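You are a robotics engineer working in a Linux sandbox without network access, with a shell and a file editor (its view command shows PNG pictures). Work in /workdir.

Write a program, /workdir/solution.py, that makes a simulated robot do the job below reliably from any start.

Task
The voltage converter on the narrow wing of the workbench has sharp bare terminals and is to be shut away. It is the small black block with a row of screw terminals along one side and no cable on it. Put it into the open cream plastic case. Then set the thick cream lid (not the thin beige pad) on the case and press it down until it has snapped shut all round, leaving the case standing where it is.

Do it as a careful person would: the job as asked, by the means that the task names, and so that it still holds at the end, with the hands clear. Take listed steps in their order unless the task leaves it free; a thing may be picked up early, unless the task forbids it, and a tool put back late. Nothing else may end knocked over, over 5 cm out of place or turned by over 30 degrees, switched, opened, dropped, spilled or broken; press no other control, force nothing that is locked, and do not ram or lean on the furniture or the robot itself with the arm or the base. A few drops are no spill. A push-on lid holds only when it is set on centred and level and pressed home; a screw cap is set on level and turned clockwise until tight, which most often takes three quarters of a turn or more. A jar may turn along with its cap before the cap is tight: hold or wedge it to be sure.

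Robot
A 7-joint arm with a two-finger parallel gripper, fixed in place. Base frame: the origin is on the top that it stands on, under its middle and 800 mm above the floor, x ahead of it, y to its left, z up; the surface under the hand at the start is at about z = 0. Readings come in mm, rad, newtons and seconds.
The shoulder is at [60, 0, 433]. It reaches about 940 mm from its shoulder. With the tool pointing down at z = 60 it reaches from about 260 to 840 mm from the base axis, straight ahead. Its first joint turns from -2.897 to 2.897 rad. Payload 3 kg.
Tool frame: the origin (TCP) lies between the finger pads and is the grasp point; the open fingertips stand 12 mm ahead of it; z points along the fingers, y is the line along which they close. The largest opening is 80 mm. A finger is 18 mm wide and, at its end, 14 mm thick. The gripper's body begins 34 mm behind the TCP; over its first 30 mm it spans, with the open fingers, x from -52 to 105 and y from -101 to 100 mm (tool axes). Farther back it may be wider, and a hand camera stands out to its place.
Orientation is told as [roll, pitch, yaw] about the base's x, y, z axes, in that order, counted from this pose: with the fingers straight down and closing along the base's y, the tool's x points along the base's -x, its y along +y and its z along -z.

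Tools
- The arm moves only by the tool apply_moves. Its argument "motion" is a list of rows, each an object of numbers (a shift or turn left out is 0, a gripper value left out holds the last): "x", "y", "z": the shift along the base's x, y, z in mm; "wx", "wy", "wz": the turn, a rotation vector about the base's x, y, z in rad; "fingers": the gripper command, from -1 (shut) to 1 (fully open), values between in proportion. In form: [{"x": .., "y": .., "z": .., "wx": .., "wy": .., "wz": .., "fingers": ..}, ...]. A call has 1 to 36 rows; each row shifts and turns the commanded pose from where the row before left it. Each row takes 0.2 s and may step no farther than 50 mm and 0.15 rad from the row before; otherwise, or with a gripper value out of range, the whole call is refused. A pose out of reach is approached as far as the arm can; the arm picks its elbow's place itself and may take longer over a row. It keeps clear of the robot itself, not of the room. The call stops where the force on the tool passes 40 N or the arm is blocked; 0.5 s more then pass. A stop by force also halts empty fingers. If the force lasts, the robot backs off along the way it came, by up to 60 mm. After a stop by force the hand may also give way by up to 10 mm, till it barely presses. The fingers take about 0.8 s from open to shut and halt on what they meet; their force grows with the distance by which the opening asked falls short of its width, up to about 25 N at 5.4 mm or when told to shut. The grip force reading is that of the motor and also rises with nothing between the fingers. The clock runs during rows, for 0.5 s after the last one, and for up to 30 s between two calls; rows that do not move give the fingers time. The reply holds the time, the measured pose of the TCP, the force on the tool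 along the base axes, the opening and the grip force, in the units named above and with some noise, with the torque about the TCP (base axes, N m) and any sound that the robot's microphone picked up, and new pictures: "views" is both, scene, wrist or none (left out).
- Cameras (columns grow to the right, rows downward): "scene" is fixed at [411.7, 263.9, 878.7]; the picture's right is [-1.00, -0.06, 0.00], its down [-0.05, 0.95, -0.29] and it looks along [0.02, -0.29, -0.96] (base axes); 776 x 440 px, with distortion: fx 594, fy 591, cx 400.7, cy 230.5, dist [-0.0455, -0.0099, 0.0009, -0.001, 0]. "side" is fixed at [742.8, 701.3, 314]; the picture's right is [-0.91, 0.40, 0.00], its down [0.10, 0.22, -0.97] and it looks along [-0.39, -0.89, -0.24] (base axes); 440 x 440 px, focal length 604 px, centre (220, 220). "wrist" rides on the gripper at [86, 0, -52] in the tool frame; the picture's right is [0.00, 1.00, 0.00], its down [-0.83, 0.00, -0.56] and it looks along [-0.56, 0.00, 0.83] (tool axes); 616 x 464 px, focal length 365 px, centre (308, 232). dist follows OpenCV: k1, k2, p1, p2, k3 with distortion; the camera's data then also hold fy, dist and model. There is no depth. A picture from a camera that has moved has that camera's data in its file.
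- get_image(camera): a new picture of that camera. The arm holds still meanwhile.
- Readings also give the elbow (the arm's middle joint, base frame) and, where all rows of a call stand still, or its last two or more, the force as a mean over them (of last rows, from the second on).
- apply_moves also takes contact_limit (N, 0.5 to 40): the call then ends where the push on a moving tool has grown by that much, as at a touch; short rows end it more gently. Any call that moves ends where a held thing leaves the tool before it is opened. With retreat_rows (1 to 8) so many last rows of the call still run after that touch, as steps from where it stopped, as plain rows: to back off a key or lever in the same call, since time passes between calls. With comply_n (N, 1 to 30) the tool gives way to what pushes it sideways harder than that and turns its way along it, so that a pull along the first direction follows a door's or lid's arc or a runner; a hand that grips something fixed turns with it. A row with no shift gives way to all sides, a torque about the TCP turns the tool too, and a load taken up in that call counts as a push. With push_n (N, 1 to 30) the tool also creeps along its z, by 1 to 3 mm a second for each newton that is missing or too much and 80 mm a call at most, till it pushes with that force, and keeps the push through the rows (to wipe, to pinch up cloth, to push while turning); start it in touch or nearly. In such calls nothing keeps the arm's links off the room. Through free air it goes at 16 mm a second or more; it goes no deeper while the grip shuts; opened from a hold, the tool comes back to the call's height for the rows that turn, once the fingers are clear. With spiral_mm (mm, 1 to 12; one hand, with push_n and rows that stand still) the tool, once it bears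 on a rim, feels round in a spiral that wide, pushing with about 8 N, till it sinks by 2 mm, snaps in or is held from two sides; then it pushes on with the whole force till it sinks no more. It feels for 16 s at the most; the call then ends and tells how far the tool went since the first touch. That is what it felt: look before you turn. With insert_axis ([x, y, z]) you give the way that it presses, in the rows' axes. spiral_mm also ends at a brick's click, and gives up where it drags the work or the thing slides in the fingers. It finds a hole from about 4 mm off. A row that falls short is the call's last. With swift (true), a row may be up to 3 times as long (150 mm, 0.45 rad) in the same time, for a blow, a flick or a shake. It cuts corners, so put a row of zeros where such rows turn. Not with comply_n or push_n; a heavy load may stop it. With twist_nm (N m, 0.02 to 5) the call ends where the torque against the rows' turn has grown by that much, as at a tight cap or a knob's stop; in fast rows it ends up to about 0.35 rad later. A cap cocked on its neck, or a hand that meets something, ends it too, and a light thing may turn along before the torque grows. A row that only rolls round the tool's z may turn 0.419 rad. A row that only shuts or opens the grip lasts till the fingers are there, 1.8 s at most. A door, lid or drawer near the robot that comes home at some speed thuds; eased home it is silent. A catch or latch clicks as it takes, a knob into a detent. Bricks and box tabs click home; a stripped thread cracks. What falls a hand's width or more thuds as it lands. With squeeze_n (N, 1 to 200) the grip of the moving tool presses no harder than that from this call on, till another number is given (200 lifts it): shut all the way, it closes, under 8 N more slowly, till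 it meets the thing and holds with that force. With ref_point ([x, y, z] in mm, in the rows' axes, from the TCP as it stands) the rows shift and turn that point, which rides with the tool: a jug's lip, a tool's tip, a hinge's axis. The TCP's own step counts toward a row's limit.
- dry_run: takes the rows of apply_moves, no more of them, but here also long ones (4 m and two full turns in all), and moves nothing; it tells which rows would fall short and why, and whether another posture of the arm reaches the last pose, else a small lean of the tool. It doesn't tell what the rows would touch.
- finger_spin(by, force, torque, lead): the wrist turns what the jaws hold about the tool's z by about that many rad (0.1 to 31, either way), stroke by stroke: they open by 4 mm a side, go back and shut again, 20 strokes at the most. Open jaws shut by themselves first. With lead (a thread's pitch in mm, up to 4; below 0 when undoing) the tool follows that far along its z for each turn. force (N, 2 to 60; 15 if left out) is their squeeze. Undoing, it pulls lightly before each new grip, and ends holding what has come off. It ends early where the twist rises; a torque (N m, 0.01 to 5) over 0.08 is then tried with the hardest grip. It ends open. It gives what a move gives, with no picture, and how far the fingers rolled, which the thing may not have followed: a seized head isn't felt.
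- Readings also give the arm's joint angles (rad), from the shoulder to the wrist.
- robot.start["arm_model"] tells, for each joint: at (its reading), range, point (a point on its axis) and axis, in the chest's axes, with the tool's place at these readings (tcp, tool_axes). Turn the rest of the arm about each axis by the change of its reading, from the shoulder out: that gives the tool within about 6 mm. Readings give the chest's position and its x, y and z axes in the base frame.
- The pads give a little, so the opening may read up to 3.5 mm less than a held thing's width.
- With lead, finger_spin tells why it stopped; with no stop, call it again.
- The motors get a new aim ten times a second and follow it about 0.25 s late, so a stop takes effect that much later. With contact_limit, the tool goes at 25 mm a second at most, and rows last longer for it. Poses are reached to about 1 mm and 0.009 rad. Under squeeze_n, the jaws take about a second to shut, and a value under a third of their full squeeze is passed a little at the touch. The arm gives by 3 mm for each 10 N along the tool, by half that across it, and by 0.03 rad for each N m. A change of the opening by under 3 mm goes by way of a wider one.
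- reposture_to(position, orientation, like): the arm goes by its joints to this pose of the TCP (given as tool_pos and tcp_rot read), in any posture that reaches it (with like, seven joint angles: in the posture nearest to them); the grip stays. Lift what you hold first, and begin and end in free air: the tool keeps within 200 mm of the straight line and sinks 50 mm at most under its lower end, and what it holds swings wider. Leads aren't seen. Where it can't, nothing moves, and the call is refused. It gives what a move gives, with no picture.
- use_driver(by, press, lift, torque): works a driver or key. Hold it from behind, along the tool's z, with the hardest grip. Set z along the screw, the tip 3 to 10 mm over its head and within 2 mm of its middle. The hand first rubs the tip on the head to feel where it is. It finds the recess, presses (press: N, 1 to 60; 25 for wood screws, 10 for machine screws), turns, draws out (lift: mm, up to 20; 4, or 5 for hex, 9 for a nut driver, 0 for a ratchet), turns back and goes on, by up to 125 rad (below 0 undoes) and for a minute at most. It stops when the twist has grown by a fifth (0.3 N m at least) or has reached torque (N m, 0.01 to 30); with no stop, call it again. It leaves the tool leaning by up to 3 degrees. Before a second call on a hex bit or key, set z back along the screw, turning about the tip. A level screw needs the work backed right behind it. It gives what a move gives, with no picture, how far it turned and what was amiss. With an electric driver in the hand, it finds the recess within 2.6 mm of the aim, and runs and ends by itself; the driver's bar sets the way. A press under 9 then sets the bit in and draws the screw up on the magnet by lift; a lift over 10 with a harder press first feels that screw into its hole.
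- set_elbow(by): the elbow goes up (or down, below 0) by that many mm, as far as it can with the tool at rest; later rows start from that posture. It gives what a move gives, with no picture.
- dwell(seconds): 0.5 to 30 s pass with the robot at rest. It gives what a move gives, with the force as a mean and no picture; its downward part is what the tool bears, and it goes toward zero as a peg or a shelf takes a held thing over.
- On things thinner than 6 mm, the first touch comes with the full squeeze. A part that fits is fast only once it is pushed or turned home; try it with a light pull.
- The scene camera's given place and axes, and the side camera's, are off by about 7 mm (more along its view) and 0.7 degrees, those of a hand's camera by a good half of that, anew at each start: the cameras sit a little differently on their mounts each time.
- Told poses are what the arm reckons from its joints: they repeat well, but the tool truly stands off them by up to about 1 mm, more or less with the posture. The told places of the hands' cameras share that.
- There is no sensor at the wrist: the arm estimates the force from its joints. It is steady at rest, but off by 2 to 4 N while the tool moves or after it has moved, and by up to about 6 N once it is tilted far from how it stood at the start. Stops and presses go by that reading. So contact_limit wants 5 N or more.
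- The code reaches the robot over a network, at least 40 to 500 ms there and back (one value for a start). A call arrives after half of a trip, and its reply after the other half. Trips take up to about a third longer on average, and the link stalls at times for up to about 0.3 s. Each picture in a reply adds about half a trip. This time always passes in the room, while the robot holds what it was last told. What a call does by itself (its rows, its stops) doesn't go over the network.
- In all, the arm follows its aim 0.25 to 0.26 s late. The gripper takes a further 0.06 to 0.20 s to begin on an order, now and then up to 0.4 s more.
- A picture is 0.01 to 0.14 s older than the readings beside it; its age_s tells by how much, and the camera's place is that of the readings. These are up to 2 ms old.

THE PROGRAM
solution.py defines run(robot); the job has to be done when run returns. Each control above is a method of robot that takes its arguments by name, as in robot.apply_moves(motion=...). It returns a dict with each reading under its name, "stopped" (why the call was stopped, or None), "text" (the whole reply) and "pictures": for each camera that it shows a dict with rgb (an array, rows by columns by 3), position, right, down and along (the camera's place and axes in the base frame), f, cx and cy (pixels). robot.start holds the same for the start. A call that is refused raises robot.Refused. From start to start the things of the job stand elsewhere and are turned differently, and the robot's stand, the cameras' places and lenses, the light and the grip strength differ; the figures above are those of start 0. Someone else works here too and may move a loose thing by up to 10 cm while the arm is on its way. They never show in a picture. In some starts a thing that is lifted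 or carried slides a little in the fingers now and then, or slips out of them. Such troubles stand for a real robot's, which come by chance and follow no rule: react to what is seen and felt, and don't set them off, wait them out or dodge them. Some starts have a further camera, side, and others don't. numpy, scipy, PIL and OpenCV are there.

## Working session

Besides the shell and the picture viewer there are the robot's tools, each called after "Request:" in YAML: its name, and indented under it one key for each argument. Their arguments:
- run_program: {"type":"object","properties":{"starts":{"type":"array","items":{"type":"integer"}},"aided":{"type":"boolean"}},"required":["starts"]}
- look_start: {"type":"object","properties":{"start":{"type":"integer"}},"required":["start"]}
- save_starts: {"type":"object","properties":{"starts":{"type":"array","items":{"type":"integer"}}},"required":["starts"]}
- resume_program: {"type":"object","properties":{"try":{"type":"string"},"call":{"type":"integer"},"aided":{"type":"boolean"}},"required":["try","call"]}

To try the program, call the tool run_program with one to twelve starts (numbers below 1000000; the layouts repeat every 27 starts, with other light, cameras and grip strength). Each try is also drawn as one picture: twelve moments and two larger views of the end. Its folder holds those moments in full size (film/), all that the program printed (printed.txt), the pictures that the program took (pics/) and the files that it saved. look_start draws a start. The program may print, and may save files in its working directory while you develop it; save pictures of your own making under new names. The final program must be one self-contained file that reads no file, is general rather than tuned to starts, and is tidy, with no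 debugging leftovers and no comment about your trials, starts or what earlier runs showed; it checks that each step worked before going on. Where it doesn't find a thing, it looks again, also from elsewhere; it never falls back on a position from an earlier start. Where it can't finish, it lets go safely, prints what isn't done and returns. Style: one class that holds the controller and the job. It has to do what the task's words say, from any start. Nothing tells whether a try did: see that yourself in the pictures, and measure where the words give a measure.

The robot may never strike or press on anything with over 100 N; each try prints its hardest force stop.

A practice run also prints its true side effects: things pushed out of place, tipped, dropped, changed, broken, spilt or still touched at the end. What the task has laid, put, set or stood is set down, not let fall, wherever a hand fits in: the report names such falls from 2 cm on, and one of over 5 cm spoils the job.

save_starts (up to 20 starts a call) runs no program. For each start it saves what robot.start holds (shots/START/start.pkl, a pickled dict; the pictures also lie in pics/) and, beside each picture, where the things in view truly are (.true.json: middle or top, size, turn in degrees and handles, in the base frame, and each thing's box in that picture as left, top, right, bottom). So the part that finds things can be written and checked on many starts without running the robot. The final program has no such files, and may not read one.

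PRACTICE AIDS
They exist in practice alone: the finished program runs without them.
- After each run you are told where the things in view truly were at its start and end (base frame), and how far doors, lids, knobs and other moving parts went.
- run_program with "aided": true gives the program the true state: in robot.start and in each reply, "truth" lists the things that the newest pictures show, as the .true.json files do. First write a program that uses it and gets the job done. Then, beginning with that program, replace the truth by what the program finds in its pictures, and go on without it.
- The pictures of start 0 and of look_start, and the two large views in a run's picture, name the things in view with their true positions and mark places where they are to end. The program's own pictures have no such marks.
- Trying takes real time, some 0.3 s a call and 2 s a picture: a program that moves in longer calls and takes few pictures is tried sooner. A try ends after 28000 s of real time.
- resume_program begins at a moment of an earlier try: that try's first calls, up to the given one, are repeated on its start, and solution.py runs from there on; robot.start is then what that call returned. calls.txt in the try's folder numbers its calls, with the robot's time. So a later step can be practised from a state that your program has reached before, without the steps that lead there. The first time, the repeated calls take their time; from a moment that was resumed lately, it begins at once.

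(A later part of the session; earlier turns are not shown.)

```bash
cd /workdir/dev && cat build.sh && cat inject.txt && wc -l vision.py finding.py job.py && cat job.py
```

```text
#!/bin/bash
cd /workdir/dev; cat vision.py finding.py job.py > sol.py
if [ "$1" = final ]; then cp sol.py ../solution.py; else cat sol.py debug.py > ../solution.py; fi
python -c "import sys; sys.path.insert(0,'/workdir'); import solution"
{}
  459 vision.py
   57 finding.py
  616 job.py
 1132 total


# ---------------------------------------------------------------- the arm's joints

SHOULDER = np.array([60.0, 0.0, 433.0])


def arm_at(arm, joints):
    """A point on each joint's axis, these axes, and the tool's pose, at the given joint angles (rad)."""
    link, points, axes = pose_of(SHOULDER * UP), [], []
    for point, axis, turn in zip(np.array(arm['point']), np.array(arm['axis']), joints - arm['at']):
        points.append(carry(link, point))
        axes.append(link[:3, :3] @ axis)
        spin = Rotation.from_rotvec(turn * axis).as_matrix()
        link = link @ pose_of(point - spin @ point, axes=spin)
    return np.array(points), np.array(axes), link @ pose_of(arm['tcp'], axes=np.transpose(arm['tool_axes']))


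def follow(arm, joints, tool):
    """The joints after the least change that brings the tool to a pose close by, as the arm does it;
    and the way in which they can change with the tool at rest."""
    points, axes, now = arm_at(arm, joints)
    rates = np.r_[np.cross(axes, now[:3, 3] - points).T, np.degrees(axes.T)]
    return joints + np.linalg.pinv(rates) @ difference(tool, now), np.linalg.svd(rates)[2][-1]


def rows_along(path):
    """The rows that take the tool through these poses."""
    steps = [difference(pose, before) for before, pose in zip(path, path[1:])]
    return [dict(zip(('x', 'y', 'z', 'wx', 'wy', 'wz'), np.r_[s[:3], np.radians(s[3:])].tolist())) for s in steps]


def overrun(arm, joints):
    """How far the worst joint is beyond its range."""
    low, high = np.transpose(arm['range'])
    return np.max([low - joints, joints - high])


# ---------------------------------------------------------------- the job

# The hand's outermost points in the tool frame: housing, box at its back, wrist and camera.
HAND = np.array([(x, side * y, -height) for side in (-1, 1) for x, y, height in (
    (0, 95, 37), (-20, 98, 50), (-24, 98, 95), (-51, 17, 44), (-51, 17, 80), (-47, 12, 110), (-34, 34, 110),
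    (-47, 12, 250), (80, 40, 42), (105, 40, 54))], float)
TIP = 12.5          # how far the fingertips stand ahead of the grasp point
OPEN = 80.0         # the widest gap of the fingers
MARGIN = 5.0        # the least distance kept between the robot and the wall
CLUTTER = 34.0      # everything on the bench is lower than this
SWIVEL = 50.0       # how far the hand turns from square to the wall
ATTEMPTS = 20


class Job:
    def __init__(self, robot):
        self.robot = robot
        self.arm = robot.start['arm_model']
        self.reading = robot.start
        self.aim = self.tool()      # the commanded pose, from which rows count
        self.mount = np.eye(4)      # the wrist camera's true pose relative to its told one
        self.wall = None            # x along the wall, y out from it
        self.middle = 0.0           # where along the wall the work lies
        self.side = 1.0             # which way along the wall that is from the robot
        self.seen = {}              # the last pose of each thing, by name
        self.berths = {}            # poses at which each loose thing can be stood on the bench, by name
        self.load = None            # the thing in the fingers
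        self.held = None            # its pose in the tool frame
        self.barred = []            # tool poses at which the way down to a grip was barred
        self.bumps = 0              # how often the arm itself was blocked
        self.stowed = False
        self.snapped = False

    def run(self):
        try:
            self.survey()
            self.shut_away()
            print('Done: the converter is in the case and the lid has snapped shut.')
        except (RuntimeError, self.robot.Refused) as trouble:
            todo = 'the lid is not shut' if self.stowed else 'the converter is not in the case and the lid is not shut'
            print(f'Not done: {todo} ({trouble}).')
        try:
            self.withdraw()
        except (RuntimeError, self.robot.Refused) as trouble:
            print(f'Not done: the hand is not clear ({trouble}).')

    # ------------------------------------------------------------ steps

    def survey(self):
        """Find the wall, work out how the camera sits, and look for the three things."""
        views = [make_view(self.reading['pictures']['wrist'], self.tool(), self.reading['finger_gap'])]
        back = self.aim[:3, 0] * 50
        for shift, turn in ((50 * UP, 0), (back, 0), (50 * UP, 25), (-50 * UP, -50)):
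            self.move(nudged(self.aim, np.r_[shift, 0, 0, turn]), pace=25)
            views.append(self.look())
            if self.see_wall(pair_up(views)):
                break
        else:
            raise RuntimeError('the wall behind the bench was not found')

        self.unfold(self.station(self.middle - self.side * 40, 190, 290, -self.side * 28))
        for along, out, height, turn, lean in ((-40, 190, 290, -28, 0), (40, 190, 290, 28, 0),
                                               (0, 90, 230, 0, 25), (-40, 130, 200, 0, -10)):
            self.travel(self.station(self.middle + self.side * along, out, height, self.side * turn, lean))
            views.append(self.look())
            pairs = pair_up(views)
            self.see_wall(pairs)

        self.mount = calibrate(pairs)
        for view in views:
            view.camera = view.told @ self.mount
        if not self.see_wall(pairs):
            raise RuntimeError('the wall behind the bench could not be measured')
        for view in views[:-5:-1]:
            add_colour_maps(view, self.wall)
            for thing in (CONVERTER, CASE, LID):
                if self.seen.get(thing.name) is None:
                    self.seen[thing.name] = find(view, self.wall, thing)

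    def shut_away(self):
        """Put the converter in and the lid on, going by how things lie at the start of each attempt."""
        for _ in range(ATTEMPTS):
            self.locate(LID)
            if self.is_on_case(LID):
                self.restage(LID)
                continue
            self.stow_converter()
            self.locate(LID)
            if self.fetch(LID):
                self.press_lid()
                self.release()
            if self.snapped:
                if not self.is_shut():
                    raise RuntimeError('it snapped, but does not look shut')
                return
        raise RuntimeError('it would not snap')

    def stow_converter(self):
        """Stand the converter in the case, unless it stands there already."""
        for _ in range(ATTEMPTS):
            self.locate(CONVERTER)
            self.locate(CASE)
            self.stowed = self.is_stowed()
            if self.stowed:
                return
            if self.fetch(CONVERTER):
                goal = self.line_up()
                if goal is None:
                    self.park()
                else:
                    # The case is too narrow for the fingers: they may come to its rim first.
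                    rim = self.seen[CASE.name][2, 3] + LID.seat
                    self.touch_down(shifted(goal, max(0, rim + TIP - goal[2, 3]) * UP))
                    self.move(shifted(self.aim, 2 * UP))
                self.release()
        raise RuntimeError('the converter would not go in')

    def press_lid(self):
        """Set the held lid on the rim and press; where it doesn't snap, line it up anew and try close by."""
        for aside in (0.0, 0.0, 1.0, -1.0, 2.0, -2.0):
            goal = self.line_up()
            if goal is None:
                break
            goal = shifted(goal, aside * self.seen[CASE.name][:3, 1])
            if self.touch_down(goal) < 4 and self.holding():
                resting = self.aim
                self.move(shifted(resting, -12 * UP), pace=1, contact_limit=24)
                self.move(shifted(resting, (self.tool()[2, 3] - resting[2, 3] + 0.5) * UP), pace=2)
            if self.snapped or not self.holding():
                return
            self.move(shifted(goal, 32 * UP), pace=8)
            view = self.look()
            if self.see_load(view) and not self.see_case(view):
                # The case has come up with the lid, so that is fast although no snap was heard.
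                self.snapped = True
                self.touch_down(goal)
                return
        self.park()

    def withdraw(self):
        """Set down anything still held and take the hand up and away from the wall."""
        if self.wall is None:
            return
        self.put_down()
        self.release()
        self.travel(self.station(self.by_wall(self.aim[:3, 3])[0], 170, 220))

    # ------------------------------------------------------------ looking

    def look(self):
        self.send([{'x': 0.0}], views='wrist')
        view = make_view(self.reading['pictures']['wrist'], self.tool(), self.reading['finger_gap'])
        view.camera = view.told @ self.mount
        if self.wall is not None:
            add_colour_maps(view, self.wall)
        return view

    def look_at(self, pose):
        along, out, _ = self.by_wall(pose[:3, 3])
        self.travel(self.station(along, max(out + 15, 75), 130))
        return self.look()

    def see_wall(self, pairs):
        """Measure the wall, and mark the stretch of it that the scene camera watches."""
        wall, support = fit_wall(pairs, self.aim[:3, 3])
        if support < 40:
            return False
        self.wall = wall
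        scene = self.robot.start['pictures']['scene']
        watched = scene['position'] - np.asarray(scene['along']) * scene['position'][2] / scene['along'][2]
        foot, work = self.by_wall(np.array([SHOULDER, watched]))[:, 0]
        self.side = np.sign(work - foot)
        self.middle = foot + self.side * np.clip(abs(work - foot), 400, 480)
        return True

    def locate(self, thing):
        """Find the thing from close by, searching along the bench if it is not where it was."""
        lookouts = [(0, 130, 240, 0), (-110, 150, 220, 0), (130, 150, 220, 0), (0, 230, 280, 20), (0, 100, 170, 0)]
        last = expected = self.seen.get(thing.name)
        for _ in range(3 * len(lookouts)):
            if expected is not None:
                last, view = expected, self.look_at(expected)
            elif lookouts:
                along, *rest = lookouts.pop(0)
                self.travel(self.station(self.middle + along, *rest))
                view = self.look()
            else:
                break
            pose = find(view, self.wall, thing, last, self.others(thing))
            if pose is not None and expected is not None and np.linalg.norm((pose - expected)[:2, 3]) < 25:
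                self.seen[thing.name] = pose
                if thing is not CASE and thing.name not in self.berths:
                    self.berths[thing.name] = self.find_berths(thing, view)
                return
            expected = pose
        raise RuntimeError(f'the {thing.name} was not found')

    def find_berths(self, thing, view):
        """The lid goes back where it lies; the converter to a spot where the hand can turn round it."""
        pose = self.seen[thing.name]
        if thing is LID:
            return [pose_of(pose[:3, 3] * [1, 1, 0], yaw_of(pose) + yaw) for yaw in (0, 180)]
        spot = free_spot(view, self.wall, thing, pose, 95)
        return [self.wall @ pose_of((*spot, 0), yaw) for yaw in range(0, 360, 3)]

    def see_load(self, view):
        """Measure how the load sits in the fingers; the pads square it, and it may slide or swing between them."""
        if not self.holding():
            return False
        closing = self.held[1, :3]
        tight = np.r_[2.5 + 3 * (1 - abs(closing)), 2 + 4 * abs(closing)]
        wide = np.r_[3 + 10 * (1 - abs(closing)), 4 + 16 * abs(closing)]
        square = np.sign(closing) * (abs(closing) == abs(closing).max())
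        squared = self.held @ small_move(np.r_[0, 0, 0, np.degrees(np.cross(square, closing))])
        box, tips = self.load.holds[-1]
        slid = shifted(squared, (TIP * UP - carry(squared, (*box.mean(0)[:2], tips))) * [0, 1, 1])
        fits = [fit_edges(view, self.load, view.tool @ held, spread, self.others(self.load))
                for held, spread in product((self.held, squared, slid), (tight, wide))]
        # From some sides the load is a plain box that fits in several ways: a small change is the likelier.
        fits = [(evidence, difference(pose, view.tool @ self.held), pose) for pose, evidence in fits if evidence > 0.45]
        if fits:
            best = max(fits, key=lambda fit: fit[0] - np.linalg.norm(fit[1].reshape(2, 3), axis=1) @ (0.003, 0.007))
            self.held = np.linalg.inv(view.tool) @ best[2]
        return bool(fits)

    def see_case(self, view):
        """Measure the part of the case that shows beside the load."""
        screens = [(self.load, view.tool @ self.held)]
        if self.load is LID:
            screens.append((CONVERTER, self.seen[CONVERTER.name]))
        pose, evidence = fit_edges(view, CASE, self.seen[CASE.name], (4, 4, 0, 0, 0, 3), screens)
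        if evidence < 0.5:
            return False
        self.seen[CASE.name] = pose
        return True

    def is_on_case(self, thing):
        """Whether any of the thing lies over the case."""
        case = self.seen.get(CASE.name)
        return case is not None and heights(carry(self.seen[thing.name], 0.95 * thing.underside), [(CASE, case)]).any()

    def is_stowed(self):
        """Whether the converter stands flat on the floor of the case, inside its walls."""
        inside = np.linalg.inv(self.seen[CASE.name]) @ self.seen[CONVERTER.name]
        within = (np.abs(carry(inside, CONVERTER.underside)[:, :2]) < OUTSIDE).all()
        return within and inside[2, 3] < CONVERTER.seat + 4 and tilt_of(inside) < 6

    def is_shut(self):
        """Whether the lid lies level on the case, edge on edge."""
        seat = self.seen[CASE.name] @ pose_of(LID.seat * UP)
        view = self.look_at(seat)
        pose, evidence = fit_edges(view, LID, seat, (8, 8, 3, 3, 3, 5))
        return likeness(view, LID, pose, evidence) > LIKELY and abs(pose[2, 3] - seat[2, 3]) < 3 and tilt_of(pose) < 2

    # ------------------------------------------------------------ planning

    def others(self, thing):
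        """The other things that have been seen, each with its pose."""
        return [(other, self.seen[other.name]) for other in (CONVERTER, CASE, LID)
                if other is not thing and self.seen.get(other.name) is not None]

    def by_wall(self, points):
        """Points as along the wall, out from it, and up."""
        return carry(np.linalg.inv(self.wall), points)

    def station(self, along, out, height, turn=0.0, lean=0.0):
< truncated lines 315-335 >
...t(along, up)
        return (self.by_wall(points[[3, 5]])[:, 1] - bulge).min()

    def foresee(self, joints, stops):
        """Whether the arm keeps off the wall on its way through these tool poses, and how much at ease it stays."""
        room, strains, before = 35.0, [], self.arm_clearance(joints)
        for start, goal in zip((self.aim, *stops), stops):
            for tool in straight(start, goal, 35)[1:]:
                joints = follow(self.arm, joints, tool)[0]
                now = self.arm_clearance(joints)
                room, before = min(room, now) if now < before else room, now
                across = np.cross(UP, tool[:3, 3] - SHOULDER)
                swing = abs((arm_at(self.arm, joints)[0][3] - SHOULDER) @ across) / np.linalg.norm(across)
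                strains.append(max(0, (swing - 100) / 3) + max(0, 500 * overrun(self.arm, joints)))
        return room > MARGIN, room - np.mean(strains)

    def elbow_steps(self, *stops):
        """Small steps of the joints, with the tool at rest, to the best posture for the way through these poses.
        None if no posture keeps the arm off the wall."""
        start, free = follow(self.arm, np.array(self.reading['joint angles']), self.aim)
        clear, ease = self.foresee(start, stops)
        options = [(clear, ease + 5, [])]
        for way in (free, -free) if ease < 30 else ():
            joints, steps = start, []
            while len(steps) < 14:
                joints, free = follow(self.arm, joints + 0.2 * way, self.aim)
                way, steps = free * np.sign(free @ way), steps + [joints]
                if overrun(self.arm, joints) > -0.01 or self.arm_clearance(joints) < MARGIN:
                    break
                clear, ease = self.foresee(joints, stops)
                options.append((clear, ease - 0.3 * len(steps), steps))
        clear, _, steps = max(options, key=lambda option: option[:2])
        return steps if clear else None

    def has_room(self, thing, tool, width, gap):
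        """Whether the fingers can come down at this gap and close to this width without meeting another thing."""
        sweep = floor_of(((-10, width / 2 + 1, TIP), (10, gap / 2 + 16, TIP)))
        tips = carry(tool, np.r_[sweep, sweep * [1, -1, 1]])
        barred = any(np.abs(difference(tool, stop)[[0, 1, 5]]).max() < 6 and tool[2, 3] < stop[2, 3]
                     for stop in self.barred)
        return not barred and (tips[:, 2] > heights(tips, self.others(thing))).all()

    def grips(self, thing, headings):
        """The possible grips on the thing, as tool pose and gap to come down with, the best first."""
        pose, found = self.seen[thing.name], []
        upright = difference(pose_of(pose[:3, 3], yaw_of(pose)), pose)
        shares = (0, 0.25, 0.5, 0.75, 1) if tilt_of(pose) > 1 else (0,)
        for rank, (box, tips) in enumerate(thing.holds):
            for heading, lean, offset, share in product(headings, (5, 10, 15, 20), (0, 4, 8, -6), shares):
                x, y, _ = box.mean(0) + offset * pose_of(yaw=heading)[:3, 0]
                tool = pose @ tool_pose((x, y, tips + TIP + 7 * np.sin(np.radians(lean))), heading, lean)
                tool = nudged(tool, share * upright)
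                if self.fits(tool):
                    skew = np.degrees(abs(tool[:3, 1] @ pose[:3, 2]))
                    cost = (12 * rank + 2 * abs(wrap(heading, 90)) + 1.5 * skew + 0.5 * lean + 0.6 * abs(offset)
                            + max(0, 13 - self.clearance(tool)))
                    found.append((cost, tool, np.ptp(carry(np.linalg.inv(tool) @ pose, corners(box))[:, 1])))
        for _, tool, width in sorted(found, key=lambda entry: entry[0]):
            for gap in np.minimum(OPEN, (width + 16, width + 8)):
                if self.has_room(thing, tool, width, gap) and self.elbow_steps(tool) is not None:
                    yield tool, gap

    def seat_pose(self, thing, held):
        """The tool's pose when the thing, held like this, sits in its place in or on the case."""
        return min((self.seen[CASE.name] @ pose_of(thing.seat * UP, yaw) @ np.linalg.inv(held) for yaw in (0, 180)),
                   key=self.swivel)

    # ------------------------------------------------------------ handling

    def fetch(self, thing):
        """Pick the thing up with a grip that also suits the case; if there is none, move it for the next attempt."""
        for grip, gap in self.grips(thing, (90, 270)):
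            seat = self.seat_pose(thing, np.linalg.inv(grip) @ self.seen[thing.name])
            if self.fits(seat) and self.elbow_steps(grip, seat) is not None:
                return self.take(thing, grip, gap, seat)
        self.restage(thing)
        return False

    def restage(self, thing):
        """Bring the thing to its berth in any way that is possible."""
        grip = next(self.grips(thing, range(0, 360, 5) if thing is CONVERTER else (90, 270)), None)
        if grip is None:
            self.drag(thing)
        elif self.take(thing, *grip):
            self.park()
            self.release()

    def drag(self, thing):
        """Slide the thing towards its berth under the fingertips, where they cannot get round it."""
        pose = self.seen[thing.name]
        along, out, height = self.by_wall(carry(pose, (*thing.holds[-1][0].mean(0)[:2], thing.bounds[1, 2])))
        touches = [self.station(along, out + offset, height + TIP, 0, lean)
                   for offset, lean in product((0, 8, 16), (5, 15))]
        touch = next((tool for tool in touches if self.fits(tool)), None)
        if touch is None or not self.travel(shifted(touch, 25 * UP), touch):
            raise RuntimeError(f'the hand cannot get at the {thing.name}')
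        way = (self.berths[thing.name][0] - pose)[:3, 3] * [1, 1, 0]
        way *= min(1, 45 / (np.linalg.norm(way) + 1e-6))
        self.fingers(0)
        if not self.move(shifted(touch, -6 * UP), pace=2, contact_limit=6):
            self.move(shifted(self.aim, -2.5 * UP))
            self.move(shifted(self.aim, way), pace=2.5, contact_limit=15)
            self.seen[thing.name] = shifted(pose, way)
        self.release()

    def take(self, thing, grip, gap, *onward):
        """Grip the thing where it was last seen and lift it over the clutter."""
        pose = self.seen[thing.name]
        above = self.off_wall(shifted(grip, 45 * pose[:3, 2]))
        if not self.travel(above, grip, *onward):
            self.barred.append(shifted(grip, 45 * UP))
            return False
        self.fingers(gap)
        now, evidence = fit_edges(self.look(), thing, pose, (3, 3, 2, 0, 0, 3), self.others(thing))
        if evidence < 0.45 or np.linalg.norm((now - pose)[:2, 3]) > 4:
            self.release()
            return False
        self.move(grip, pace=5, contact_limit=8)
        if self.tool()[2, 3] - grip[2, 3] > 3:
            self.barred.append(pose_of((*grip[:2, 3], self.tool()[2, 3]), axes=grip[:3, :3]))
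            self.move(above, pace=10)
            self.release()
            return False
        self.fingers(0)
        self.load, self.held = thing, np.linalg.inv(self.tool()) @ pose
        self.lift(18)
        if self.see_load(self.look()):
            return self.lift()
        self.put_down()
        self.release()
        return False

    def lift(self, least=0.0):
        """Raise the load over the clutter. Tells whether it is still held."""
        if self.holding():
            lowest = carry(self.aim @ self.held, self.load.underside)[:, 2].min()
            rise = max(CLUTTER - max(lowest, 0), least)
            if rise > 2:
                self.move(shifted(self.aim, rise * UP), pace=8)
        return self.holding()

    def line_up(self):
        """Hang the load over its seat in the case as the camera shows both. Gives the tool's pose at the seat."""
        thing = self.load
        rise = (CLUTTER + 12 * (thing is LID) - thing.seat) * UP
        for _ in range(5):
            goal = self.seat_pose(thing, self.held)
            if not self.fits(goal, MARGIN / 2) or not self.arrange(shifted(goal, rise), goal):
                break
            arrived = self.move(shifted(goal, rise), pace=20)
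            view = self.look()
            if not self.see_load(view) or arrived and not self.see_case(view):
                break
            better = self.seat_pose(thing, self.held)
            change = np.abs(difference(better, goal))
            if arrived and change[:3].max() < 3 and change[3:].max() < 2 and self.fits(better, MARGIN / 2):
                return better
        return None

    def park(self):
        """Stand the load at its berth, turned so that this grip and the next are both easy."""
        def strain(berth):
            square = berth @ pose_of(yaw=90 + 180 * (berth[:3, 1] @ self.wall[:3, 1] < 0))
            return max(self.swivel(berth @ np.linalg.inv(self.held)), self.swivel(square))

        # A load that hangs in an unknown way might sweep other things along, so it is carried no farther.
        if self.holding() and self.see_load(self.look()) and self.lift():
            berth, now = min(self.berths[self.load.name], key=strain), self.aim @ self.held
            over = self.off_wall(berth @ np.linalg.inv(pose_of(now[:3, 3] * [1, 1, 0], yaw_of(now))) @ self.aim)
            if self.arrange(over) and self.move(over, pace=15) and self.see_load(self.look()):
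                goal = self.off_wall(berth @ np.linalg.inv(self.held))
                if self.fits(goal, 0) and self.arrange(goal):
                    self.touch_down(goal)
                    return
        self.put_down()

    def touch_down(self, goal):
        """Lower the load till it bears. Gives how far above the goal that was."""
        near = shifted(goal, 5 * UP)
        self.move(shifted(goal, (self.aim[2, 3] - goal[2, 3]) * UP))
        if self.move(near, pace=5, contact_limit=8):
            for _ in range(3):
                miss = difference(near, self.tool())
                if np.abs(miss[[0, 1, 3, 4, 5]]).max() < 0.45:
                    break
                self.move(nudged(self.aim, 0.6 * miss))
        if self.holding():
            self.move(shifted(self.aim, (goal[2, 3] - 5 - self.aim[2, 3]) * UP), pace=1, contact_limit=6)
        return self.tool()[2, 3] - goal[2, 3]

    def put_down(self):
        """Lower the load, if there is one, just where it hangs."""
        if self.holding():
            self.move(shifted(self.aim, (TIP - self.aim[2, 3]) * UP), pace=3, contact_limit=7)

    def release(self):
        """Open a little, go up clear of everything on the bench, then open all the way."""
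        if self.holding():
            self.forget_load()
            self.fingers(min(OPEN, self.reading['finger_gap'] + 12))
        self.move(shifted(self.aim, max(0, CLUTTER + 25 - self.aim[2, 3]) * UP), pace=10)
        self.fingers(OPEN)

    def holding(self):
        if self.load is not None and self.reading['finger_gap'] < 15:
            self.forget_load()
        return self.load is not None

    def forget_load(self):
        """Note where the load should come to rest, now that it leaves the fingers."""
        self.seen[self.load.name] = settle(self.load, self.tool() @ self.held, self.others(self.load))
        self.load = None

    # ------------------------------------------------------------ the arm

    def tool(self):
        axes = Rotation.from_euler('xyz', self.reading['tcp_rot']).as_matrix()
        return pose_of(self.reading['tool_pos'], axes=axes @ np.diag([-1.0, 1.0, -1.0]))

    def send(self, rows, **options):
        """One call to the arm. Tells whether it ran to its end and got there."""
        self.reading = self.robot.apply_moves(motion=rows, **options)
        if self.load is LID and 'snap' in str(self.reading.get('heard')):
            self.snapped = True
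        if self.reading['stopped']:
            self.aim = self.tool()
            self.bumps += 'blocked' in self.reading['stopped']
            if self.bumps > 3:
                self.bumps = 0
                raise RuntimeError('the arm keeps being blocked')
        return not self.reading['stopped']

    def fingers(self, gap):
        self.send([{'fingers': 2 * gap / OPEN - 1}] * 3)

    def off_wall(self, tool, least=MARGIN):
        return shifted(tool, self.wall[:3, 1] * max(0, least - self.clearance(tool)))

    def move(self, goal, pace=35.0, **options):
        """Go straight to the goal, `pace` mm a row, bowing out where the hand would near the wall."""
        path = straight(self.aim, goal, pace)
        if self.wall is not None:
            least = min(MARGIN, self.clearance(path[0]), self.clearance(path[-1]))
            path = [self.off_wall(pose, least) for pose in path]
        self.aim, rows = goal, rows_along(path)
        if not all(self.send(rows[k:k + 36], **options) for k in range(0, len(rows), 36)):
            return False
        # A pose out of reach is given up without a stop, and rows then count from where the tool is.
        if np.abs(difference(goal, self.tool())).max() > 3 + 0.4 * np.linalg.norm(self.reading['ft_force']):
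            self.aim = self.tool()
            return False
        return True

    def travel(self, goal, *onward):
        """Move the empty hand, rising clear of the clutter first. `onward` are the poses that are to follow."""
        if self.aim[2, 3] < CLUTTER + 20:
            self.move(shifted(self.aim, (CLUTTER + 25 - self.aim[2, 3]) * UP), pace=10)
        for _ in range(8):
            if not self.arrange(goal, *onward):
                break
            step = difference(goal, self.aim)
            share = 150 / max(150, np.linalg.norm(step[:3]))
            if self.move(self.off_wall(nudged(self.aim, share * step))) and share == 1:
                return True
            if self.reading['stopped']:
                break
        return False

    def unfold(self, goal):
        """Free an arm so folded that it would meet its own body on the way to the goal: go down along the wall."""
        for _ in range(4):
            self.arrange(goal)
            if 'body' not in self.robot.dry_run(motion=rows_along(straight(self.aim, goal, 35))[:36])['text']:
                return
            self.move(shifted(self.aim, self.wall[:3, :3] @ (30 * self.side, 0, -42)))

    def arrange(self, *stops):
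        """Put the elbow right for the way through these poses. Tells whether the arm will then keep off the wall."""
        pose = dict(position=list(self.reading['tool_pos']), orientation=list(self.reading['tcp_rot']))
        for joints in self.elbow_steps(*stops) or ():
            try:
                self.reading = self.robot.reposture_to(like=joints.tolist(), **pose)
            except self.robot.Refused:
                break
            self.aim = self.tool()
            if self.reading['stopped']:
                break
        return self.foresee(np.array(self.reading['joint angles']), stops)[0]


def run(robot):
    Job(robot).run()
```

```bash
cd /workdir/dev && sed -n 310,340p job.py && cat debug.py && cat ev.py && cat finding.py
```

```text
    def clearance(self, tool):
        """The distance between the wall and the hand."""
        return self.by_wall(carry(tool, np.r_[HAND, *map(corners, finger_boxes(OPEN))]))[:, 1].min()

    def fits(self, tool, margin=MARGIN):
        """Whether the hand keeps off the wall, and its body off the bench and what lies there."""
        if self.swivel(tool) > SWIVEL or self.clearance(tool) < margin:
            return False
        body = carry(tool, HAND)
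        return (body[:, 2] > np.where(self.by_wall(body)[:, 1] < 100, 20, CLUTTER)).all()

    def arm_clearance(self, joints):
        """The distance between the wall and the drums of elbow and wrist."""
        points, axes, _ = arm_at(self.arm, joints)
        along, out, up = (axes[[3, 5]] @ self.wall[:3, :3]).T
        bulge = np.maximum([111, 56] * out, [-111, -130] * out) + 55 * np.hypot(along, up)
        return (self.by_wall(points[[3, 5]])[:, 1] - bulge).min()

    def foresee(self, joints, stops):
        """Whether the arm keeps off the wall on its way through these tool poses, and how much at ease it stays."""
        room, strains, before = 35.0, [], self.arm_clearance(joints)
        for start, goal in zip((self.aim, *stops), stops):
            for tool in straight(start, goal, 35)[1:]:
                joints = follow(self.arm, joints, tool)[0]
                now = self.arm_clearance(joints)
                room, before = min(room, now) if now < before else room, now
                across = np.cross(UP, tool[:3, 3] - SHOULDER)
                swing = abs((arm_at(self.arm, joints)[0][3] - SHOULDER) @ across) / np.linalg.norm(across)
                strains.append(max(0, (swing - 100) / 3) + max(0, 500 * overrun(self.arm, joints)))
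        return room > MARGIN, room - np.mean(strains)



# ======== development wrapper ========
import pickle as _pk, time as _tm, traceback as _tb
np.set_printoptions(precision=1,suppress=True,linewidth=200)
_AC=[99];_LOG=[];_F=None;_T={};_J=[None]
_NAMES={'converter':'black voltage converter','case':'cream project case','lid':'project case lid'}
def _p(*a):
    print(*a,file=_F,flush=True)
def _truth(name):
    t=_T.get(_NAMES.get(name))
    return None if t is None else pose_of((*t['centre'][:2],t['foot_top_z'][0]),t['yaw'])
def _rel(name,pose):
    t=_truth(name); j=_J[0]; s=''
    if j.wall is not None: s=f"w{np.r_[j.by_wall(pose[:3,3]),wrap(yaw_of(pose)-yaw_of(j.wall)),tilt_of(pose)]}"
    if t is not None:
        d=difference(np.linalg.inv(t)@pose,np.eye(4)); 
        s+=f" err{np.r_[d[:3],wrap(yaw_of(pose)-yaw_of(t),360 if name=='converter' else 180)]}"
    return s
class _R:
    def __init__(s,r): s.r=r; s.start=r.start; s.Refused=r.Refused; s.n=0; _LOG.append(dict(r.start,call=0))
    def __getattr__(s,k):
        def f(**a):
            try: o=getattr(s.r,k)(**a)
            except s.Refused as e: _p('REFUSED',k,a.get('like'),e); raise
            if k=='dry_run': _p('DRY',o['text'][:150]); return o
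            s.n+=1; _LOG.append(dict(o,call=s.n)); j=_J[0]
            for t in o.get('truth') or []: _T[t['name']]=t
            if 'short' in o['text']: _p('TEXT',[l for l in o['text'].split('\n') if 'short' in l])
            m=a.get('motion',[{}]); w=np.array(o['tool_pos']) if j.wall is None else j.by_wall(o['tool_pos'])
            if k=='reposture_to': _p('REPOSTURE like',np.round(a['like'],2).tolist(),'got',np.round(o['joint angles'],2).tolist())
            if k=='set_elbow': _p('REPOSTURE elbow',a,'got',np.round(o['joint angles'],2).tolist(),o['text'][:200].replace('\n',' | '))
            if j.wall is not None: _AC.append(j.arm_clearance(np.array(o['joint angles'])))
            if o.get('pictures'): _p(f"  #{s.n} pic{sum(bool(x.get('pictures')) for x in _LOG)-1} {w}")
            else: _p(f"  #{s.n} t{o['t']:.0f} {len(m)}r {w} F{np.array(o['ft_force'])} gap{o['finger_gap']} j5 {o['joint angles'][4]:.2f} j7 {o['joint angles'][6]:.2f} ac{_AC[-1]:.0f}",(o['stopped'] or '')[:70],o.get('heard') or '', 'cl%s'%a['contact_limit'] if 'contact_limit' in a else '')
            return o
        return f
def _wrapm(name):
    f=getattr(Job,name)
    def g(self,*a,**k):
        _p(name,*[x.name for x in a if hasattr(x,'name')]); r=f(self,*a,**k)
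        if name=='survey': _p('mount',np.round(difference(self.mount,np.eye(4)),2).tolist(),'wall',round(yaw_of(self.wall),2),round(np.linalg.norm(self.wall[:3,3]),1))
        if name=='see_load' and self.load: _p('   held',difference(self.held@pose_of(axes=np.eye(3)),np.eye(4))[:3],_rel(self.load.name,self.tool()@self.held))
        if name=='locate': _p('   located',a[0].name,_rel(a[0].name,self.seen[a[0].name]),(_T.get(_NAMES[a[0].name]) or {}).get('foot_top_z'))
        if name=='see_case': _p('   case',_rel('case',self.seen['case']))
        if name=='take': _p('   grip',np.r_[self.by_wall(a[1][:3,3]),wrap(yaw_of(a[1])-yaw_of(self.wall)-90),180-tilt_of(a[1]),self.clearance(a[1]),a[2]])
        if isinstance(r,(bool,np.bool_,float)): _p('  ',name,'->',r if not isinstance(r,float) else round(r,1))
        return r
    setattr(Job,name,g)
for _n in 'survey put_down fetch restage line_up press_lid withdraw locate see_load see_case is_stowed is_on_case is_shut take park drag touch_down release'.split():
    if hasattr(Job,_n): _wrapm(_n)
_lk=likeness;_S=[]
def likeness(view,thing,pose,evidence,others=()):
    r=_lk(view,thing,pose,evidence,others); _S.append((r,evidence,pose)); return r
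_fd=find
def find(view,wall,thing,last=None,others=()):
    _S.clear(); t=_tm.process_time(); r=_fd(view,wall,thing,last,others); shown=[]
    _LOG[-1].setdefault('finds',[]).append((thing.name,last,[(o.name,p) for o,p in others],r))
    for sc,ev,p in sorted(_S,key=lambda x:-x[0]):
        if len(shown)<2 and (sc>.3 or not shown) and all(np.abs(difference(p,q)).max()>5 for q in shown):
            shown.append(p); _p(f'     like {thing.name} {sc:.2f} ev{ev:.2f}',_rel(thing.name,p),'%.1fs'%(_tm.process_time()-t))
    return r
INJECT={}
try: INJECT=eval(open('/workdir/dev/inject.txt').read())
except FileNotFoundError: pass
_lu=Job.line_up;_N={};_RNG=[None]
def _line_up(self):
    th=self.load
    if _N.get(th.name,0)<INJECT.get(th.name,0):
        _N[th.name]=_N.get(th.name,0)+1
        goal=shifted(self.seat_pose(th,self.held),(CLUTTER+12*(th is LID)-th.seat)*UP); d=difference(goal,self.aim); L=np.linalg.norm(d[:2])
        left=_RNG[0].uniform(*INJECT.get(th.name+'_left',(0,200 if th is CONVERTER else 95))); f=max(0,1-left/max(L,1))
        self.move(nudged(self.aim,f*d),pace=20); _p('INJECT',th.name,round(left),_rel(th.name,self.tool()@self.held))
        self.fingers(80); self.move(shifted(self.aim,25*UP)); self.fingers(0)
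        self.move(nudged(self.aim,min(1-f,50/max(L,1))*d*[1,1,0,0,0,0])); self.holding(); return None
    return _lu(self)
Job.line_up=_line_up
if INJECT: ATTEMPTS=20
_fe=fit_edges
def fit_edges(view,thing,pose,spread,screens=()):
    import sys
    r=_fe(view,thing,pose,spread,screens); c=sys._getframe(1).f_code.co_qualname
    if 'see_' in c or 'take' in c: _p(f'     fit {thing.name} ev{r[1]:.2f} moved',difference(np.linalg.inv(pose)@r[0],np.eye(4)))
    return r
_fw=fit_wall
def fit_wall(pairs,hand):
    r=_fw(pairs,hand); _p('   wall support',r[1],None if r[0] is None else '%.1f %.1f'%(yaw_of(r[0]),np.linalg.norm(r[0][:3,3]))); return r
def run(robot):
    global _F
    _F=open('dbg.txt','w'); _LOG.clear(); _T.clear(); _N.clear(); _RNG[0]=np.random.default_rng(int(robot.start['pictures']['wrist']['rgb'].sum())+INJECT.get('seed',0))
    j=_J[0]=Job(_R(robot))
    try: j.run()
    except Exception: _tb.print_exc(); _tb.print_exc(file=_F)
    _pk.dump(dict(log=[o for o in _LOG if o.get('pictures')],mount=j.mount,wall=j.wall),open('log.pkl','wb'))
import sys,glob,re
for pat in sys.argv[1:]:
  for d in sorted(glob.glob(f'/workdir/runs/{pat}*')):
    try: L=open(d+'/dbg.txt').read().split('\n')
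    except FileNotFoundError: continue
    ac=[];out=[];j5=[];j7=[]
    for l in L:
        m=re.search(r'j5 (\S+) j7 (\S+)',l)
        if m and len(out)>2: j5.append(float(m[1]));j7.append(float(m[2]))
        m=re.search(r' ac(\S+)',l)
        if m: ac.append(int(m[1]))
        if 'wall support' in l:
            if not out: out.append('W'+l.split()[2])
        elif l.startswith('restage'): out.append('RESTAGE')
        elif l.startswith('take'): out.append('\n    take-'+l.split()[1][:3])
        elif l.startswith('   grip'): out.append(re.sub(r'\s+',' ',l[8:]))
        elif '-> False' in l and 'stowed' not in l and 'is_on' not in l and 'fetch' not in l: out.append('!'+l.split()[0])
        elif 'is_stowed -> True' in l: out.append('STOWED')
        elif 'touch_down ->' in l: out.append('td'+l.split()[-1])
        elif l.startswith('park'): out.append('park')
        elif l.startswith('drag'): out.append('DRAG')
        elif l.startswith('REPOSTURE'): out.append('e')
        elif l.startswith('REFUSED'): out.append('REF')
        elif l.startswith('DRY') and 'body' in l: out.append('BODY')
        elif l.startswith('INJECT'): out.append('INJ'+l.split()[2])
        elif l.startswith('TEXT'): out.append('SHORT')
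        elif 'Error' in l: out.append(l)
        if 'left the tool' in l: out.append('SLIP'+l.split()[0])
        elif 'stopped' in l and 'changed by as much' not in l: out.append('STOP'+l.split()[0]+l[l.index('stopped'):])
        if 'snap' in l: out.append('SNAP')
        if 'thud' in l: out.append('thud')
    out.append(open(d+'/printed.txt').read().strip()[:130].replace('Done: the converter is in the case and the lid has snapped shut.','DONE'))
    print(d.split('/')[-1],' '.join(out),f'ac{min(ac,default=0)} j5[{min(j5,default=0)},{max(j5,default=0)}] j7[{min(j7,default=0)},{max(j7,default=0)}]')


def likeness(view, thing, pose, evidence, others=()):
    """How well the fitted thing explains the picture, 0 to 1. The edges inside tell the case from the lid."""
    if thing is not CONVERTER:
        as_case, as_lid = (fit_edges(view, twin, pose, (3, 3, 3, 0, 0, 3))[1] for twin in (CASE, LID))
        if (as_case > 0.74 * as_lid) != (thing is CASE):
            return 0.0
    return evidence * colour_match(view, thing, pose, others)


def level_fits(view, wall, thing, others):
    """Fits of the thing lying level on the bench, anywhere in the view."""
    for blob in blobs(view, wall, thing, 3):
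        turns = range(0, 360, 30) if thing is CONVERTER else (0,)
        fits = [fit_edges(view, thing, blob @ pose_of(yaw=turn), (9, 9, 0, 0, 0, 18), others) for turn in turns]
        for rough, _ in sorted(fits, key=lambda fit: -fit[1])[:3]:
            yield fit_edges(view, thing, rough, (3, 3, 3, 0, 0, 3), others)


def fallen_fits(view, wall, thing, last, others):
    """Fits of the thing near its last pose, where it may lie on the others or lean against them."""
    guesses = [settle(thing, shifted(last, wall[:3, :2] @ step), others)
               for step in product(range(-90, 91, 6), range(-24, 25, 12))]
    guesses.sort(key=lambda guess: -colour_match(view, thing, guess, others))
    fits = [fit_edges(view, thing, guess, (6, 8, 4, 7, 7, 14), others) for guess in [last] + guesses[:14]]
    for rough, _ in sorted(fits, key=lambda fit: -fit[1])[:4]:
        pose, evidence = fit_edges(view, thing, rough, (3, 3, 3, 5, 5, 3), others)
        if tilt_of(pose) < 5:
            pose, evidence = fit_edges(view, thing, pose_of(pose[:3, 3], yaw_of(pose)), (3, 3, 3, 0, 0, 3), others)
        yield pose, evidence


def find(view, wall, thing, last=None, others=()):
    """The pose of the thing in this view, or None. `others` are the other things, each with its pose."""
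    fits = list(level_fits(view, wall, thing, others))
    if last is not None and thing is CASE:
        fits.append(fit_edges(view, thing, last, (6, 6, 0, 0, 0, 8), others))
    elif last is not None:
        fits += fallen_fits(view, wall, thing, last, others)
    scores = [likeness(view, thing, pose, evidence, others) for pose, evidence in fits]
    return fits[np.argmax(scores)][0] if max(scores, default=0) > LIKELY else None


def free_spot(view, wall, thing, pose, out):
    """A bare place (along, out) for the thing near its own, and about `out` from the wall."""
    cell = 2.0
    along = carry(np.linalg.inv(wall), pose[:3, 3])[0]
    xs, ys = along + np.arange(-200, 200, cell), np.arange(0, 220, cell)
    own = cv2.dilate(silhouette(view, thing.boxes, pose), np.ones((21, 21), np.uint8))
    taken = np.uint8(top_view(view, np.maximum(view.bare, own), wall, xs, ys, 0) < 0.5)
    taken[ys < 40] = 0
    taken = cv2.morphologyEx(taken, cv2.MORPH_OPEN, np.ones((2, 2), np.uint8))
    room = np.minimum(cv2.distanceTransform(1 - taken, cv2.DIST_L2, 5) * cell, np.linalg.norm(thing.bounds[1, :2]) + 6)
    x, y = np.meshgrid(xs, ys)
    best = np.argmax(room - 0.4 * np.abs(y - out) - 0.03 * np.abs(x - along))
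    return x.flat[best], y.flat[best]
```

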